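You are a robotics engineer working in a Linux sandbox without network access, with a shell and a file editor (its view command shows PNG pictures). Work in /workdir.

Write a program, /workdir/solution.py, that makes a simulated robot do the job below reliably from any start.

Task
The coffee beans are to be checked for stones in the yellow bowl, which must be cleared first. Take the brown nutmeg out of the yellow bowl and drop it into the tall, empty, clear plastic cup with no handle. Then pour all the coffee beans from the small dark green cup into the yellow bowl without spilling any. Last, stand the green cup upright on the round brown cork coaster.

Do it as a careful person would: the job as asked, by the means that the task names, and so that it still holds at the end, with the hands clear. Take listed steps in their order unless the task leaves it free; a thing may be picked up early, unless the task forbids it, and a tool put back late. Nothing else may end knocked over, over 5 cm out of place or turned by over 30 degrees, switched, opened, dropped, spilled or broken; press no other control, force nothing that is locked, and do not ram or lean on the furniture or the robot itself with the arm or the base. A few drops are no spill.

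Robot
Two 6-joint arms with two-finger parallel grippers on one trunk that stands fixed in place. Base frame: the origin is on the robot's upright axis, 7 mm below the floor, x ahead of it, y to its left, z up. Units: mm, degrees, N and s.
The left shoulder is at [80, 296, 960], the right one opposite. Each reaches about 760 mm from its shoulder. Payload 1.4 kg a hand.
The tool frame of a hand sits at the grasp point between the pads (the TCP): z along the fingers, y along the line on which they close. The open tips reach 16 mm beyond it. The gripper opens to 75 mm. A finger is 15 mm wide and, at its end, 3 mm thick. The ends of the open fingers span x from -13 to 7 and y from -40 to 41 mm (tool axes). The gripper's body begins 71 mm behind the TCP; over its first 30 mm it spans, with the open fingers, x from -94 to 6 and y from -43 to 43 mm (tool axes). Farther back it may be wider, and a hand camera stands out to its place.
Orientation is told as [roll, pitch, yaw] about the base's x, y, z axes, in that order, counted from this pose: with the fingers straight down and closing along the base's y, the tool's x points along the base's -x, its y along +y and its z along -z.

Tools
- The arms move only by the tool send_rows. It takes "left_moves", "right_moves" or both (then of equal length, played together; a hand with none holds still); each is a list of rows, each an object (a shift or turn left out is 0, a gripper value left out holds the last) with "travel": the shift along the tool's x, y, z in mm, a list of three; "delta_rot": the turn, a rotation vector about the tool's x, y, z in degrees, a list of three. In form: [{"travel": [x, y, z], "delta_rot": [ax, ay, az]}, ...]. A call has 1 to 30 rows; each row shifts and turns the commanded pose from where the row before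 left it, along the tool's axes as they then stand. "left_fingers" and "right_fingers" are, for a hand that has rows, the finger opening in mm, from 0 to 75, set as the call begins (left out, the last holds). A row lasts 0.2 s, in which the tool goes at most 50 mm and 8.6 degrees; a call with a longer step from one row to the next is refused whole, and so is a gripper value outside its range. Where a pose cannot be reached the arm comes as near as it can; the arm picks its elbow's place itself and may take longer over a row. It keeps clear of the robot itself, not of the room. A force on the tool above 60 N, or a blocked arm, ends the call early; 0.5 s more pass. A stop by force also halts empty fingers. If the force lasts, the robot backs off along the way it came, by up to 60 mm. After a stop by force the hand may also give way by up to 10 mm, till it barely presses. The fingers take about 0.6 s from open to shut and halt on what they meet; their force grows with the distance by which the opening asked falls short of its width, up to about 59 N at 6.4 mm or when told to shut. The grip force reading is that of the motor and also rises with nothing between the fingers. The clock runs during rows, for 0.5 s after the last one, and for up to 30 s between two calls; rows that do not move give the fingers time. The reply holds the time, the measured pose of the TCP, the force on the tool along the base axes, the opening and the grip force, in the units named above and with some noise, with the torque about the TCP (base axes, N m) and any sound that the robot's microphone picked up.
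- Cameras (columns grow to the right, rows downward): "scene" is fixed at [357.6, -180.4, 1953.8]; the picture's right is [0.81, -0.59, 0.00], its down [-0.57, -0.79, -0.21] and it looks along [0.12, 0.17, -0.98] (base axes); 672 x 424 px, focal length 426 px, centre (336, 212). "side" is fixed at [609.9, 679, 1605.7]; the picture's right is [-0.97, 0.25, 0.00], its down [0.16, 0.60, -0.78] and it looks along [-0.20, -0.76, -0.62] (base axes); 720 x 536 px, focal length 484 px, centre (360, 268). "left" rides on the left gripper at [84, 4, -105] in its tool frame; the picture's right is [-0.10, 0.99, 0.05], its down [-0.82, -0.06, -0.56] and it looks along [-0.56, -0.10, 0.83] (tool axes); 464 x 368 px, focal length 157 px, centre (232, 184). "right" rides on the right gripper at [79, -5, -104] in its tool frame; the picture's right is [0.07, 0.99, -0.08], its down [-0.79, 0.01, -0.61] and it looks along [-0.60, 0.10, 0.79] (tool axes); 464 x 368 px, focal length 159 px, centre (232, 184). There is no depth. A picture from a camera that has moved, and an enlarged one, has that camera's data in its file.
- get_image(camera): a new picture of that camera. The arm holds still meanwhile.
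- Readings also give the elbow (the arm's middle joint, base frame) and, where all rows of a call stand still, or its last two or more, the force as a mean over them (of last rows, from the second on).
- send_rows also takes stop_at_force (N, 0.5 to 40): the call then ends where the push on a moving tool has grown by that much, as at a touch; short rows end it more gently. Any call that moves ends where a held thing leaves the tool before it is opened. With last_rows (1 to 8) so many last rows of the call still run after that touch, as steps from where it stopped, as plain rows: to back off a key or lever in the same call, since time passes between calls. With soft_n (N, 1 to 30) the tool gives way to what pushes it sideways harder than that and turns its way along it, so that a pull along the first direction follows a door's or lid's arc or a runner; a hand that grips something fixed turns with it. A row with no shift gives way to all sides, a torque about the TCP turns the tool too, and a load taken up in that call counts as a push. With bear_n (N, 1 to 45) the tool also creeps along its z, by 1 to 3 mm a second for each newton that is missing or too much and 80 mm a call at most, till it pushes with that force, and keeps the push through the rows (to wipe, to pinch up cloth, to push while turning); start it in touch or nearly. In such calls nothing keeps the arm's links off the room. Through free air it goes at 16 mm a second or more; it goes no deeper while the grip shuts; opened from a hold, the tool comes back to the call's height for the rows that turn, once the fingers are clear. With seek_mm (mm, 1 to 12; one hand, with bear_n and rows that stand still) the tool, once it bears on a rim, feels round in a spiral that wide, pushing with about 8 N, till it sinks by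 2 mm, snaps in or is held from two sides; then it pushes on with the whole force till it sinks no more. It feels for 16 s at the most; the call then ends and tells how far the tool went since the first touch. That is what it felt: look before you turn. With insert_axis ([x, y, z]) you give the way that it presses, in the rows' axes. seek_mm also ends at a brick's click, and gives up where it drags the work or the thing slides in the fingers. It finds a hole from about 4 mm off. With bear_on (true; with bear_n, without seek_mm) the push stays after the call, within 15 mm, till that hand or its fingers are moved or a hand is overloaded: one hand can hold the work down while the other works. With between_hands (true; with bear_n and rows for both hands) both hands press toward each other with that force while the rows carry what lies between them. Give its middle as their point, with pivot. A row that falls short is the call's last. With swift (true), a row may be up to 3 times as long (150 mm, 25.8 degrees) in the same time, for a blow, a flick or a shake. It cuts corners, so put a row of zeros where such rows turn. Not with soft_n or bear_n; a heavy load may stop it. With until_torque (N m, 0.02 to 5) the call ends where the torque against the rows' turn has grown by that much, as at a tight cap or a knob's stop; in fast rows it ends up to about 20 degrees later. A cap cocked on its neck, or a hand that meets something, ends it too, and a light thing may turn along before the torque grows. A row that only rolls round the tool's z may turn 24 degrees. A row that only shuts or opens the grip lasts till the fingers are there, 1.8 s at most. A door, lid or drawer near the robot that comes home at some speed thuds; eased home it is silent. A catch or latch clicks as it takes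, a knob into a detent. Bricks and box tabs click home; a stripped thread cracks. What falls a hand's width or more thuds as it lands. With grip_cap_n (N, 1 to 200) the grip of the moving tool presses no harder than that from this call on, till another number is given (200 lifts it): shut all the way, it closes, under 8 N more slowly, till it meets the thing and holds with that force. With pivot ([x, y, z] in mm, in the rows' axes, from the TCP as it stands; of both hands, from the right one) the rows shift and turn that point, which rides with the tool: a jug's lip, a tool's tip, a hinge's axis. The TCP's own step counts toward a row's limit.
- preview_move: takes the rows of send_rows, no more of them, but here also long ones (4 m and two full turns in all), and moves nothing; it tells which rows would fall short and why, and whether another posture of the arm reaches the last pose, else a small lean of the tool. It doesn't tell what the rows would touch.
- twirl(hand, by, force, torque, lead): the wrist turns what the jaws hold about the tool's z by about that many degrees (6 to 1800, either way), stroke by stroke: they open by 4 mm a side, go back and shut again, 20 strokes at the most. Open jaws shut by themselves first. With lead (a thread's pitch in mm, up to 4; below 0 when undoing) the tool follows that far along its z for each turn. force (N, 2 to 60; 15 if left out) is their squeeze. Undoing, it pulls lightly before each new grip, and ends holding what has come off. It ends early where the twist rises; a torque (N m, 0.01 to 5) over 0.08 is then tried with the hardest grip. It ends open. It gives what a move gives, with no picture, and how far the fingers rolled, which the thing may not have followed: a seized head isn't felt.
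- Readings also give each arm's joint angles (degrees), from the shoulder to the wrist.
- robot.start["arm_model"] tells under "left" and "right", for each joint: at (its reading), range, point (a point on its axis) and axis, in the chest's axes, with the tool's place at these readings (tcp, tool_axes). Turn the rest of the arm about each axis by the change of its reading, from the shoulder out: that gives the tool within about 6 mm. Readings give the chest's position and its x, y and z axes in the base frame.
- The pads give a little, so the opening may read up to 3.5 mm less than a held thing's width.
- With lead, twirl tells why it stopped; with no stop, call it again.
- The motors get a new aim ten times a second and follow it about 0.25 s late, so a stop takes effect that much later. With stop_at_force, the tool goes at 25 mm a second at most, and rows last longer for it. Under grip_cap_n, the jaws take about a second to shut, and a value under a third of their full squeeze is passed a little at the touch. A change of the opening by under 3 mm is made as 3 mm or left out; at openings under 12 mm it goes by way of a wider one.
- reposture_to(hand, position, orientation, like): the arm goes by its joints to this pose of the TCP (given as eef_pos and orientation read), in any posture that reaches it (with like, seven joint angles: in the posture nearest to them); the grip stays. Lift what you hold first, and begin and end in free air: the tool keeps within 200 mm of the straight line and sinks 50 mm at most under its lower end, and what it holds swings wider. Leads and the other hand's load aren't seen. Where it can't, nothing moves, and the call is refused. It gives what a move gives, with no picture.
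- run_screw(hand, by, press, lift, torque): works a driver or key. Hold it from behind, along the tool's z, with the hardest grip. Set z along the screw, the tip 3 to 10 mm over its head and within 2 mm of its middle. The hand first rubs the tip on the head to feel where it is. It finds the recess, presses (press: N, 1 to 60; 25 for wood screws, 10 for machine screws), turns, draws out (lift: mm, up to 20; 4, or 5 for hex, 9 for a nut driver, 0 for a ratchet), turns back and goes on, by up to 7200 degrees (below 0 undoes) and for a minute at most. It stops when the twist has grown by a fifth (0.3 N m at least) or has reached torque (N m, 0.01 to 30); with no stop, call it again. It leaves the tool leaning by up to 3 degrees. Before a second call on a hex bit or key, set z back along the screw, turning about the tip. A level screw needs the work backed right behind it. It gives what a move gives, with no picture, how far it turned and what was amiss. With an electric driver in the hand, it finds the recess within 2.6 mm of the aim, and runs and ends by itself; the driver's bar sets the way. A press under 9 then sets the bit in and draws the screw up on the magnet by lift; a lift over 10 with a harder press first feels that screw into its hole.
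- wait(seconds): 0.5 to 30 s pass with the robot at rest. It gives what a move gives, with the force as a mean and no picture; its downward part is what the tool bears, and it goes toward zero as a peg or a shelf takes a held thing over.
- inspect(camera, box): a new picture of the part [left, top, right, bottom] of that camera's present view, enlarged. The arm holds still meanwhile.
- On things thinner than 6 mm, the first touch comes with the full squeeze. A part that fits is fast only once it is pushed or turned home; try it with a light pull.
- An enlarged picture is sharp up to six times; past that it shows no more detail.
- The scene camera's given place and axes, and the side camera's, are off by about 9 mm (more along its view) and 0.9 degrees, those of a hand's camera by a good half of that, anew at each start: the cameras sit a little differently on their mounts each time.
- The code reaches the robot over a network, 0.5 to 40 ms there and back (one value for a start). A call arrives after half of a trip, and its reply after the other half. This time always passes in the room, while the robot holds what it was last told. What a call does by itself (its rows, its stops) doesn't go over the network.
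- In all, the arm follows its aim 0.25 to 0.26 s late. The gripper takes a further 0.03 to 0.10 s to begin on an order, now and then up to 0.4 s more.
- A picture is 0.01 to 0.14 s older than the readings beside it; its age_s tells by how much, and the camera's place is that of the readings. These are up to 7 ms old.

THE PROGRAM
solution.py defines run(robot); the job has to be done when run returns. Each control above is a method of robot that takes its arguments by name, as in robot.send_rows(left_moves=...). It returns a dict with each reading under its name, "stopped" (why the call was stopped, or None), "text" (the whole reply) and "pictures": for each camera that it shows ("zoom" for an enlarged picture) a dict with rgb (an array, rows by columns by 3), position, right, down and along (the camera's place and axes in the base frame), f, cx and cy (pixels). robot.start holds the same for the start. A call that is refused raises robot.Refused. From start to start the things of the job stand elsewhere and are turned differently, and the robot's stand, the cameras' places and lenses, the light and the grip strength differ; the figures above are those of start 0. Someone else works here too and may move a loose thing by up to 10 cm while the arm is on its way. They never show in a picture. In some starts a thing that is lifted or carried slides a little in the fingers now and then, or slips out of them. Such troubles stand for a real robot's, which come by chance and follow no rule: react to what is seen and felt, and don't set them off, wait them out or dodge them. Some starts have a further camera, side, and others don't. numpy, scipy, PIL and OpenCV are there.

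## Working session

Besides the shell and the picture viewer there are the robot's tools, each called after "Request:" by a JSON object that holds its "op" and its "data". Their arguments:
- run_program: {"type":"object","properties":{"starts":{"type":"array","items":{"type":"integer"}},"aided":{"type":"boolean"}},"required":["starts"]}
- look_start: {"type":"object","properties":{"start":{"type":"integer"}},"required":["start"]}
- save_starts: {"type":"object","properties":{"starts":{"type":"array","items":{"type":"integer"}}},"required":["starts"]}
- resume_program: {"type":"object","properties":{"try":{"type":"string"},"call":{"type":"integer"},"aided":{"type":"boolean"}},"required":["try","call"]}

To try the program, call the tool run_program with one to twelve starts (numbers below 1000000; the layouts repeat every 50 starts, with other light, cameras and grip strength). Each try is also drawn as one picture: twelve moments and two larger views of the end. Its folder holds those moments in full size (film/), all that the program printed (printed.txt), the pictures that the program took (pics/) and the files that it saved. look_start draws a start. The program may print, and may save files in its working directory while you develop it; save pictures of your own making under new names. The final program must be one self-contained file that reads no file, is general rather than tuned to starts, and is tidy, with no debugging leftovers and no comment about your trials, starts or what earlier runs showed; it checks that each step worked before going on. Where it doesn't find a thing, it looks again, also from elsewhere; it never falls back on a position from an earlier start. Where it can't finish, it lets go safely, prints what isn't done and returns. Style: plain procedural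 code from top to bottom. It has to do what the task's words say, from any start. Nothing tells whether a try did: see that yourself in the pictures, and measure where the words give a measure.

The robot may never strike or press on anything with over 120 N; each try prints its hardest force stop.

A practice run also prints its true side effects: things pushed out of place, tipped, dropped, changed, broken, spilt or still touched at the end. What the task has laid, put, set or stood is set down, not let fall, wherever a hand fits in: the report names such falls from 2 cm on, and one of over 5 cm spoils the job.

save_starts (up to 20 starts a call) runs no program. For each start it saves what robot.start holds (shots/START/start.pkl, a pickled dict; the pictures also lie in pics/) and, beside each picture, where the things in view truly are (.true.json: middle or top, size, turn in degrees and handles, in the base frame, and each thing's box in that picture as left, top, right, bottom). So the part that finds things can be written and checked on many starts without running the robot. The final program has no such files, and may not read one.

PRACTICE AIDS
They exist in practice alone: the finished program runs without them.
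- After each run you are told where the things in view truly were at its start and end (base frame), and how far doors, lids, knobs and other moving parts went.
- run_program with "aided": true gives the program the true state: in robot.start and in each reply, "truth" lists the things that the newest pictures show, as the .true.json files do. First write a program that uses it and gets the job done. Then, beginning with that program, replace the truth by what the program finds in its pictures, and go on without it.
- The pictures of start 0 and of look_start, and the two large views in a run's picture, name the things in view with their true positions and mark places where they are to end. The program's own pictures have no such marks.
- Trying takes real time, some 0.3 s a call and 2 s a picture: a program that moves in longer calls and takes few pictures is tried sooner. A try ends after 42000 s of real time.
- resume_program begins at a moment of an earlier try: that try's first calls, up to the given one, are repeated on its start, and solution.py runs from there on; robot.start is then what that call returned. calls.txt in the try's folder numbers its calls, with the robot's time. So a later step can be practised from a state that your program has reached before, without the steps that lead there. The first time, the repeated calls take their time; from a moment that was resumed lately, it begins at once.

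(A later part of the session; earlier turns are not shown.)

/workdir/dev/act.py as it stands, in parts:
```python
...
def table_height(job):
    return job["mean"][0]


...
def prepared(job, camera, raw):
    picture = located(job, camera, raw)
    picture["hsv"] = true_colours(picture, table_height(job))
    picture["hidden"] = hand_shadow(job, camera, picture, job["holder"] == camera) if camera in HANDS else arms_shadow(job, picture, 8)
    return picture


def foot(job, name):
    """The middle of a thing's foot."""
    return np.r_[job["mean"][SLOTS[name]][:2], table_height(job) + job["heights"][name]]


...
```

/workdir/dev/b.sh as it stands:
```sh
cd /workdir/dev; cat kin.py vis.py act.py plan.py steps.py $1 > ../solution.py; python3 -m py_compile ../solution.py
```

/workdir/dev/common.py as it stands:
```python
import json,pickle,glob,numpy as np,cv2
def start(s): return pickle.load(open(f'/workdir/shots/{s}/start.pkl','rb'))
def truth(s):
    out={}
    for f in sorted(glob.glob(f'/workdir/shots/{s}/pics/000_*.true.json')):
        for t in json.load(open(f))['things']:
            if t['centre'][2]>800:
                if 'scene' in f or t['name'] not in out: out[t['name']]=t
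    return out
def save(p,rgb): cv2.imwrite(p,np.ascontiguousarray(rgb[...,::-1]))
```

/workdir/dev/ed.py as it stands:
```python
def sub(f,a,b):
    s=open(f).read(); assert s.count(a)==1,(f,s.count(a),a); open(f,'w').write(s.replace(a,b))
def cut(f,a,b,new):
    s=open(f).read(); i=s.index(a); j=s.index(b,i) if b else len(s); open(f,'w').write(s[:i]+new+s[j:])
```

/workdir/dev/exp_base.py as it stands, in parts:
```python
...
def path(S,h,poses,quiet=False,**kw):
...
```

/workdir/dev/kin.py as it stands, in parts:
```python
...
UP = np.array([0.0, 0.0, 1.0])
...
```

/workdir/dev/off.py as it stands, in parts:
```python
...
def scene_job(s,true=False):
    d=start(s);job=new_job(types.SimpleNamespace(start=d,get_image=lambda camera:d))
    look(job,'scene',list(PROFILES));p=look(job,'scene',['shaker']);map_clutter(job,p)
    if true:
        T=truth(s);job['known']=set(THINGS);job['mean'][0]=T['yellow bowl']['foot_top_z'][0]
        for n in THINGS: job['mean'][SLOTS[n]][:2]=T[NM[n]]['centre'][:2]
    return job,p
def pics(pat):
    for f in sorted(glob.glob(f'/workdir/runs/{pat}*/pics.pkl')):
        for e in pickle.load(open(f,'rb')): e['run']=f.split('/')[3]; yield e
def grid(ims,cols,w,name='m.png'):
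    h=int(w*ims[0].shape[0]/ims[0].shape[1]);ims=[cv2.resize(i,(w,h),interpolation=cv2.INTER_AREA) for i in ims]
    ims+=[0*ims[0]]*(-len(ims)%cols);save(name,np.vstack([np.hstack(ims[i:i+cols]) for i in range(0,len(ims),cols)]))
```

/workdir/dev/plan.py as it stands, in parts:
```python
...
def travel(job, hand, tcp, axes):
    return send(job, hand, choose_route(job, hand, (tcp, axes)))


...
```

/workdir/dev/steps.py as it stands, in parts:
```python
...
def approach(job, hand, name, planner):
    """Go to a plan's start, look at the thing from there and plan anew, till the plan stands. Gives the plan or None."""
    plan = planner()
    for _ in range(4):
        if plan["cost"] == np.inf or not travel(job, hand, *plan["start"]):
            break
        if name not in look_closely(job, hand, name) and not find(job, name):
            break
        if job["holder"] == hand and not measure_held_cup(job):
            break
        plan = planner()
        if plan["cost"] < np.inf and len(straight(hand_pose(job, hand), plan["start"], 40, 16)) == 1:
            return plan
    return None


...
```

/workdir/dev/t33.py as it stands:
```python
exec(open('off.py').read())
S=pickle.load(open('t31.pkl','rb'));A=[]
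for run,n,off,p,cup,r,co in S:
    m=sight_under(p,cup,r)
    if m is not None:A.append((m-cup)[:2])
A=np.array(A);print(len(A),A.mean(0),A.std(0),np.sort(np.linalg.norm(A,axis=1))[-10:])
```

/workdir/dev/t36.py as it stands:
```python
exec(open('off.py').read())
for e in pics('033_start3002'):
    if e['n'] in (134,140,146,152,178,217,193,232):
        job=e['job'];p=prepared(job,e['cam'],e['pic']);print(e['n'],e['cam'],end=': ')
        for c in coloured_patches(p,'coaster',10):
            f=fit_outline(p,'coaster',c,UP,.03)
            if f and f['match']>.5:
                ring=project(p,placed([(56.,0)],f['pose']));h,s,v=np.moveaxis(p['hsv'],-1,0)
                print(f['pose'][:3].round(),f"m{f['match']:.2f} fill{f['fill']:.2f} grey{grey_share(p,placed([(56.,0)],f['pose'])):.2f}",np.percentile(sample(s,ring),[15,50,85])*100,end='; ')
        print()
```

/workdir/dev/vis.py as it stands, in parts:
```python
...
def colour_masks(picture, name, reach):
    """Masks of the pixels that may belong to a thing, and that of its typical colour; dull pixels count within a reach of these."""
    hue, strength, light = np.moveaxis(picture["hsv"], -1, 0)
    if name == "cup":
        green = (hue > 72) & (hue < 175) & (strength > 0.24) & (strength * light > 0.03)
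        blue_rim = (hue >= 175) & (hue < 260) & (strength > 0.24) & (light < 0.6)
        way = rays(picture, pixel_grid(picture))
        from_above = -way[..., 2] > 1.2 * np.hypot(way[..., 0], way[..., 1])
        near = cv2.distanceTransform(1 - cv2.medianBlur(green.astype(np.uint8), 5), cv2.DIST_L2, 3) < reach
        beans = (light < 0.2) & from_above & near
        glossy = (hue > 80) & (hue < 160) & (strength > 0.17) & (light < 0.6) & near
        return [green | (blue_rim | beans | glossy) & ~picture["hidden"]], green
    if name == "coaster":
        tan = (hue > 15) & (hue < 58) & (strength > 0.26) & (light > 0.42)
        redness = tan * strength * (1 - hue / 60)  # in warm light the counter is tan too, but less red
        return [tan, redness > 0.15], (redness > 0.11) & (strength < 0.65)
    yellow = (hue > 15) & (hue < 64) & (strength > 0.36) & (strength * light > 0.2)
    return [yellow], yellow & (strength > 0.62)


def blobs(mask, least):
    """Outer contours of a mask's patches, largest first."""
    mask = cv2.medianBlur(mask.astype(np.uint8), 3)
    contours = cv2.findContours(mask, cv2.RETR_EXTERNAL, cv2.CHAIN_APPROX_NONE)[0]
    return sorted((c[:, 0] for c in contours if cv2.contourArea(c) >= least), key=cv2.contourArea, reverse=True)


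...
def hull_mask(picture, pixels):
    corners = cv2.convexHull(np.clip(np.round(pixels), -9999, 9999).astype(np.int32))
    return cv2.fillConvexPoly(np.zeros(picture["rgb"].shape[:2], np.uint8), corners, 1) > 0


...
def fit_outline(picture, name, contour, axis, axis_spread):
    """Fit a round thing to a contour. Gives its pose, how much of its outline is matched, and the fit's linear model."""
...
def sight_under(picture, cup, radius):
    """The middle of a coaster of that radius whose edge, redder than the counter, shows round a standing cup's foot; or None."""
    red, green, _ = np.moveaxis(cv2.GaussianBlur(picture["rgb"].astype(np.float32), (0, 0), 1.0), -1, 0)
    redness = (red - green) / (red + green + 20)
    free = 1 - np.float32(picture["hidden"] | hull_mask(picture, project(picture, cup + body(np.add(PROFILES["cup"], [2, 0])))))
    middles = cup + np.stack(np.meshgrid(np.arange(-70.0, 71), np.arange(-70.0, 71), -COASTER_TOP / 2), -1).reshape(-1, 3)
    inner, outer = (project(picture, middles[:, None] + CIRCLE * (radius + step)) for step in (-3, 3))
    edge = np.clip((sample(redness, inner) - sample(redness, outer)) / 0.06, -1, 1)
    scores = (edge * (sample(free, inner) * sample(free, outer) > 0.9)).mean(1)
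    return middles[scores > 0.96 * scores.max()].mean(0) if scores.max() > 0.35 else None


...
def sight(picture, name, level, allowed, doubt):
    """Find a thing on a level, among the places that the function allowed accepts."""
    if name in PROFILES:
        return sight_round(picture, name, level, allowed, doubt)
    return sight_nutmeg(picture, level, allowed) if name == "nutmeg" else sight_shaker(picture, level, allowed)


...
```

```bash
cd /workdir/dev && cat > t37.py <<'E'
exec(open('off.py').read())
from multiprocessing import Pool
import re
def work(d):
    out=[]
    ns={int(m[1]):float(m[2]) for m in re.finditer(r'#(\d+) LOOK .*coaster\(([\d.]+)\)',open(d+'/log.txt').read())}
    ks=sorted(ns);ks=set(ks[:2]+ks[-3:])
    for e in pics(d.split('/')[-1]):
        if e['n'] not in ks: continue
        job=e['job'];p=prepared(job,e['cam'],e['pic'])
        f=sight(p,'coaster',table_height(job),partial(may_stand,job,'coaster'),(30,.05))
        out.append((e['run'],e['n'],e['cam'],ns[e['n']],f['match'] if f else 0))
    return out
with Pool(2) as P: R=sum(P.map(work,[d for d in sorted(glob.glob('../runs/0[23]*')) if os.path.exists(d+'/pics.pkl') and d[8:11]>='023']),[])
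print(len(R));print([r for r in R if r[4]<r[3]-.15]);print(sum(r[4]>r[3]+.15 for r in R))
bad=[]
for s in range(50):
    job,p=scene_job(s);T=truth(s)
    if 'coaster' not in job['known']: bad.append(s);continue
    e=(foot(job,'coaster')-foot(job,'bowl'))[:2]-(np.array(T['coaster']['centre'])-T['yellow bowl']['centre'])[:2]
    if np.linalg.norm(e)>15:bad.append((s,e))
print(bad)
E
time python3 t37.py
```

```text
350
[('023_start1011', 3, 'scene', 1.16, 0), ('023_start1011', 4, 'scene', 1.25, 0), ('024_start1011', 3, 'scene', 0.86, 0), ('025_start1032', 3, 'scene', 1.0, 0), ('031_start2008', 3, 'scene', 0.98, 0), ('031_start2036', 62, 'right', 0.96, 0), ('032_start3005', 3, 'scene', 0.97, 0), ('033_start3002', 217, 'right', 0.72, 0)]
1
[7]
real	0m59.507s
user	1m33.559s
sys	0m3.752s
```

```bash
cd /workdir/dev && cat > t38.py <<'E'
exec(open('off.py').read())
ims=[]
for run,n in [('023_start1011', 3), ('024_start1011', 3), ('025_start1032', 3), ('031_start2008', 3), ('031_start2036', 62), ('032_start3005', 3)]:
  for e in pics(run):
    if e['n']==n:
        job=e['job'];p=prepared(job,e['cam'],e['pic']);h,s,v=np.moveaxis(p['hsv'],-1,0);red=s*(1-h/60)
        ms,t=colour_masks(p,'coaster',10);im=p['rgb'].copy()
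        for c in blobs(ms[0],60)[:14]:
            f=fit_outline(p,'coaster',c,UP,.03)
            if f and f['match']>.8 and abs(f['pose'][2]-880)<150:
                m=hull_mask(p,c);print(run,f['pose'][:3].round(),f['match'],f['fill'],np.percentile(red[m],[10,30,50,90])*100,np.median(h[m]),np.median(s[m]));cv2.circle(im,tuple(c.mean(0).astype(int)),30,(255,0,0),1)
        ims.append(im)
job,p=scene_job(7);ims.append(p['rgb'])
grid(ims,4,390)
E
python3 t38.py
```

```text
023_start1011 [527. 262. 851.] 0.8558659 0.94712376525276 [3.8 5.3 6.8 9.1] 46.692192 0.3029382
024_start1011 [527. 262. 851.] 0.8558659 0.94712376525276 [3.8 5.3 6.8 9.1] 46.731873 0.30274346
025_start1032 [626. 373. 738.] 0.999463 0.9867046533713201 [ 6.3  7.6  8.4 11.1] 43.268402 0.3018883
031_start2008 [609. 232. 888.] 0.9812207 0.9740932642487047 [ 8.3  9.8 10.9 13.4] 42.023518 0.36722183
031_start2036 [579. 140. 875.] 0.9651878 0.9306071871127634 [ 1.4  3.5  4.6 11.4] 52.263348 0.3524127
032_start3005 [597. 385. 807.] 0.9722737 0.9521700620017715 [ 9.1 10.9 11.8 13.9] 39.085922 0.3462258
```

View /workdir/dev/m.png

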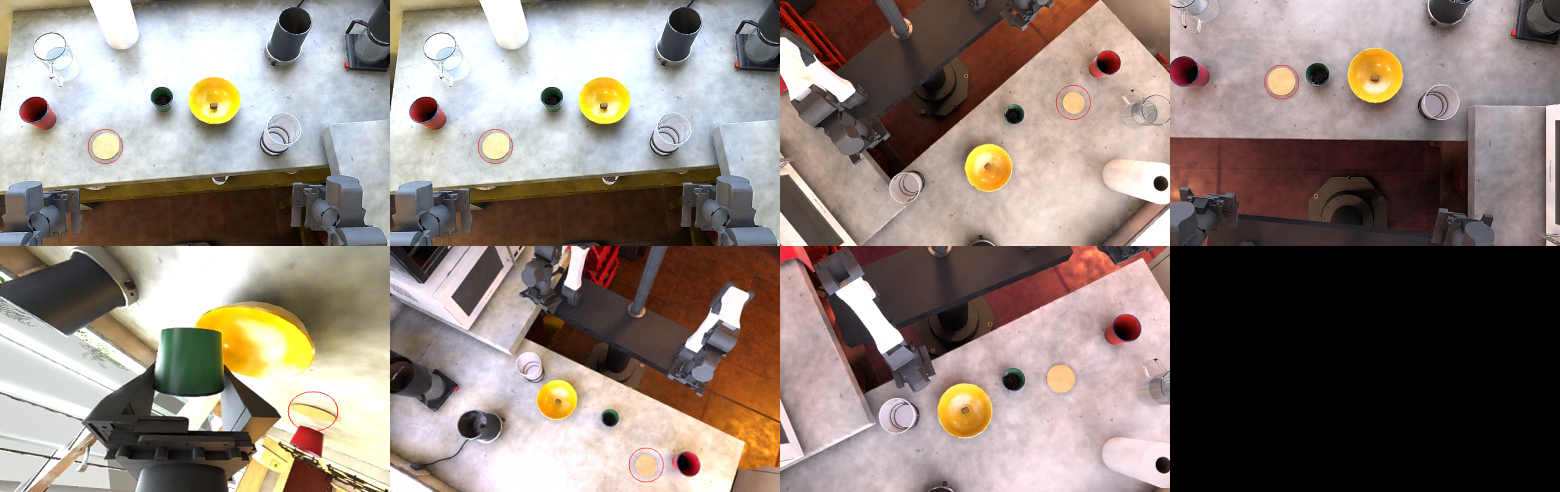

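```bash
cd /workdir/dev && python3 - <<'E'
from ed import *
sub('vis.py','''        return [tan, redness > 0.15], (redness > 0.11) & (strength < 0.65)''','''        washed_out = picture["rgb"][..., 0] > 225
        return [tan, redness > 0.15], tan & (strength < 0.65) & ((redness > 0.1) | washed_out)''')
sub('vis.py','''    red, green, _ = np.moveaxis(cv2.GaussianBlur(picture["rgb"].astype(np.float32), (0, 0), 1.0), -1, 0)
    redness = (red - green) / (red + green + 20)
''','''    smooth = cv2.GaussianBlur(picture["rgb"].astype(np.float32), (0, 0), 1.0) + 10
    redness = smooth[..., 0] / smooth.sum(2)
''')
sub('vis.py','outer)) / 0.06, -1, 1)','outer)) / 0.04, -1, 1)')
E
sed -i 's/    if m is not None:A/    if (m is None)!=(off>90): print(run,n,off,m)\n    if m is not None:A/' t33.py; python3 t33.py; python3 t37.py; python3 t36.py | cut -c1-100
```

```text
025_start1035 134 22.67 None
025_start1035 192 24.08 None
025_start1035 252 24.08 None
025_start1035 313 30.81 None
78 [-2.4 -2.9] [3.4 3.1] [ 8.7  8.7  8.8  8.9  9.3  9.9 10.2 10.2 10.4 15.1]
350
[('023_start1011', 3, 'scene', 1.16, np.float32(0.85557014)), ('023_start1011', 4, 'scene', 1.25, 0), ('033_start3002', 217, 'right', 0.72, 0)]
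1
[]
134 left: [479. 437. 875.] m0.90 fill1.02 grey0.92 [ 3.7  7.3 11.9]; 
140 side: [477. 454. 858.] m0.98 fill1.16 grey0.72 [ 1.9 13.5 31. ]; [481. 470. 841.] m1.07 fill1.00
146 left: [479. 437. 875.] m0.91 fill1.01 grey0.92 [ 3.6  7.3 11.4]; 
152 side: [480. 460. 853.] m0.97 fill1.17 grey0.71 [ 1.7 14.9 31. ]; [482. 471. 841.] m1.08 fill1.00
178 side: [470. 418. 898.] m0.75 fill1.06 grey0.75 [ 2.7 15.2 28.6]; [483. 469. 844.] m1.07 fill1.00
193 left: [480. 438. 875.] m0.83 fill0.98 grey0.94 [ 3.8  5.7 11.8]; 
217 right: [469. 453. 870.] m1.08 fill0.83 grey0.24 [15. 27. 38.]; 
232 left: [545. 127. 753.] m0.56 fill0.75 grey0.19 [20.5 41.7 65.5]; [466. 433. 853.] m1.03 fill0.93
```

```bash
cd /workdir/dev && sed 's/  */ /g' ../runs/033_start3002/log.txt | awk '/^#104 /{f=1} /^#118 /{f=0} f' | cut -c1-170; sed 's/  */ /g' ../runs/033_start3026/log.txt | awk '/^#10[5-9] /{f=1} /^#136 /{f=0} f' | cut -c1-150
```

```text
#104 l t114 n11 [400 397 984] e [-2 -1 0] q [-41 14 108 60 44 89] F 6 w 66.3 
 == travel (left,[385.5 410.9 972.6],arr) -> True 0.3s
#105 LOOK scene coaster(0.99)[475.1 438.5]x1.012 z 876.8 err [ 0.1 0.4 -0. 13.4 -2.6 12.5] [7]
#106 LOOK left coaster(1.15)[475.4 438.5]x1.011 z 876.8 err [ 1.4 2.1 -1.8 -20. 5.2 0.8] [4]
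 == measure_held_cup () -> True [-32.2 0. 37. 39.4 0. -41.2] 0.1s
 == approach (left,coaster,f) -> {cost:9.80,goal:([473.9 440.3 931.8],arr),start:([388.5 411.8 971.8],arr)} 0.8s
#108 l t116 n7 [494 434 950] e [ 0 -1 1] q [-36 33 88 52 44 98] F 9 w 66.3 
#109 l t118 n5 [496 435 940] e [ 2 0 10] q [-36 34 89 50 44 98] F 2 w 66.3 
#110 l t118 n2 [496 434 939] e [ 2 -1 13] q [-36 34 90 49 43 98] F 3 w 66.3 
#111 l t120 n3 [496 435 940] e [ 2 0 14] q [-36 34 90 49 43 98] F 1 w 74.9 75 
#112 l t122 n7 [472 460 980] e [ 0 -1 1] q [-41 32 82 63 43 91] F 2 w 74.9 
#113 l t123 n3 [ 468 465 1022] e [ 0 -2 0] q [-42 32 74 74 43 90] F 6 w 74.9 
#114 LOOK left cup(0.96)[478.1 439.7]x0.996 z 876.8 err [ 1.2 1.1 -1.6 -22.1 5.2 -0.4] [5]
 == lower_and_let_go (6.00) -> True 0.2s
 == set_cup_down () -> True 0.9s
#115 l t130 n29 [ 268 298 1099] e [-1 -1 -1] q [ 1 -21 95 80 90 0] F 4 w 74.9 
 == travel (left,[ 247.8 305.1 1099.8],arr) -> True 0.2s
#116 LOOK scene cup(0.95)[487. 441.9]x0.994 z 877.4 err [ 0. 0.5 0. 14.3 -1.8 11.5] [17]
 == find (cup) -> . 0.2s
#117 LOOK scene cup(0.98)[486.1 441.3]x0.993 z 877.4 err [-0.1 0.6 0. 15.3 -1. 11.4] [12]
 == off_centre () -> 13.20 0.4s
 == choose_grip (list16) -> (11.77,left,[27.8 0. 39.3 -0.6 0. -0.8]) 0.0s
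#105 l t105 n5 [528 98 943] e [-1 1 0] q [ 40 44 71 55 135 -103] F 2 w 74.9 
#106 LOOK left cup(1.03)[536.6 102.6]x0.993 z 883.7 err [ -0.3 2.2 -0.8 6.1 2.9 -10.7] [3]
#107 l t106 n1 [527 98 941] e [ 0 1 -2] q [ 40 44 72 54 135 -103] F 3 w 74.9 
#108 l t107 n5 [527 98 942] e [-1 1 -2] q [ 40 44 72 54 135 -103] F 1 w 67.6 0 
#109 l t108 n3 [526 99 968] e [-1 1 -2] q [ 40 42 69 59 135 -103] F 3 w 67.6 
 == measure_held_cup () -> True [-30.7 0. 36.8 39.5 0. -41.1] 0.1s
 == take_cup (left,[-31.2 0. 38. 0.7 0. -0.7]) -> True 1.1s
#111 l t116 n30 [388 233 961] e [-213 353 -75] q [ 20 30 74 83 101 -20] F 3 w 67.6 
#112 l t122 n30 [ 600 -112 1033] e [-1 8 -3] q [ 31 57 34 37 78 107] F 16 w 67.6 
#113 l t124 n3 [ 601 -121 1034] e [ 0 0 -1] q [ 32 58 34 35 78 109] F 8 w 67.6 
 == travel (left,[ 606.7 -117.3 1024.6],arr) -> True 0.4s
#114 LOOK scene bowl(0.95)[ 588.7 -152.9]x1.003 z 883.7 err [ 1.1 0.2 -0.2 0.5 1.4 -6.7] [3]
#115 LOOK left bowl(1.10)[ 588.8 -152.9]x1.003 z 883.6 err [ 0.7 0.2 -1.1 1.3 7.3 -3.6] [6]
 == measure_held_cup () -> True [-30.7 0. 37.7 39.7 0. -40.9] 0.1s
#117 l t128 n15 [ 534 -75 1029] e [ 0 1 -1] q [ 29 32 84 7 70 112] F 1 w 67.6 
 == travel (left,[ 535.8 -68.1 1026.3],arr) -> True 0.4s
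#118 LOOK scene bowl(0.95)[ 588.7 -152.7]x1.003 z 883.6 err [ 1.1 0.3 -0.2 0.7 1.3 -6.4] [4]
#119 LOOK left bowl(0.89)[ 588.9 -152.7]x1.002 z 883.7 err [ 0.6 0.6 -3.3 1.3 7.2 -1.6] [9]
 == measure_held_cup () -> True [-30.8 0. 38.1 40. 0. -40.7] 0.1s
#121 l t133 n15 [ 605 -123 1030] e [1 0 2] q [ 32 57 36 32 79 112] F 1 w 67.6 
 == travel (left,[ 606. -115.5 1025.5],arr) -> True 0.4s
#122 LOOK scene bowl(0.96)[ 588.3 -152.8]x1.002 z 883.7 err [ 1.1 0.3 -0.2 0.9 1.5 -6.6] [3]
#123 LOOK left bowl(1.09)[ 588. -152.9]x1.002 z 883.7 err [ 0.7 0.3 -3.8 2.2 7. -3. ] [6]
 == measure_held_cup () -> True [-30.8 0. 37.7 40.2 0. -40.4] 0.1s
#125 l t137 n13 [ 552 -83 1027] e [ 0 0 -1] q [ 31 36 74 17 78 112] F 9 w 67.6 
 == travel (left,[ 553.6 -76.3 1025.3],arr) -> True 0.4s
#126 LOOK scene bowl(0.97)[ 588. -152.8]x1.002 z 883.7 err [ 1.1 0.3 -0.2 1. 1.5 -6.5] [3]
#127 LOOK left bowl(0.93)[ 587.9 -153. ]x1.002 z 883.7 err [ 0.7 0.5 -3.5 2.2 8. -2.8] [4]
 == measure_held_cup () -> True [-31.1 0. 37.5 40.5 0. -40.1] 0.1s
 == approach (left,bowl,f) -> None 5.1s
 == pour () -> False 5.1s
#129 LOOK scene bowl(0.97)[ 587.8 -152.8]x1.002 z 883.7 err [ 1.1 0.3 -0.2 1.2 1.6 -6.5] [2]
 == find (bowl) -> . 0.1s
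#130 l t143 n10 [ 590 -112 1027] e [-1 2 -1] q [ 31 50 50 26 77 112] F 10 w 67.6 
 == travel (left,[ 593.1 -106.5 1025.3],arr) -> True 0.4s
#131 LOOK scene bowl(0.98)[ 587.6 -152.8]x1.002 z 883.7 err [ 1.1 0.3 -0.2 1.3 1.6 -6.4] [3]
#132 LOOK left bowl(1.08)[ 587.6 -152.6]x1.002 z 883.7 err [ 0.7 0.4 -3.4 1.8 7.6 -3. ] [3]
 == measure_held_cup () -> True [-31.7 0. 37.3 40.6 0. -40.1] 0.1s
 == approach (left,bowl,f) -> {cost:85.52,start:([ 588.7 -103.8 1025.4],arr),poses:list91} 1.5s
#134 l t145 n4 [ 610 -129 1004] e [-1 0 0] q [ 32 60 36 30 78 112] F 0 w 67.6 
#135 l t147 n8 [ 617 -142 1002] e [ 0 0 -3] q [34 56 52 7 87 99] F 6 w 67.6 
```

```bash
cd /workdir/dev && python3 - <<'E'
from ed import *
sub('steps.py','''    for _ in range(4):
        if plan["cost"] == np.inf or not travel(job, hand, *plan["start"]):
            break
        if name not in''','''    for looks in range(5):
        if plan["cost"] == np.inf or not travel(job, hand, *plan["start"]):
            break
        if looks == 4:  # the thing was seen each time, so the plans that take turns are equally good
            return plan
        if name not in''')
E
sh b.sh harness.py; grep -B2 nutmeg_in_shaker ../runs/033_start3020/log.txt | cut -c1-80; grep -c "nutmeg_in_shaker () -> True" ../runs/03[123]*/log.txt | grep ":0"
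```

```text
  == travel (right,[ 258.4 -299.3 1108.5],arr) -> True  0.2s
#55 LOOK scene shaker(0.58)[ 442.5 -298.9]x0.999 z 875.9 err [  1.    0.4  -0.2 
  == nutmeg_in_shaker () -> True  0.1s
../runs/031_start2001/log.txt:0
../runs/031_start2012/log.txt:0
../runs/031_start2019/log.txt:0
../runs/031_start2027/log.txt:0
../runs/031_start2031/log.txt:0
../runs/031_start2049/log.txt:0
../runs/032_start3005/log.txt:0
../runs/032_start3013/log.txt:0
```

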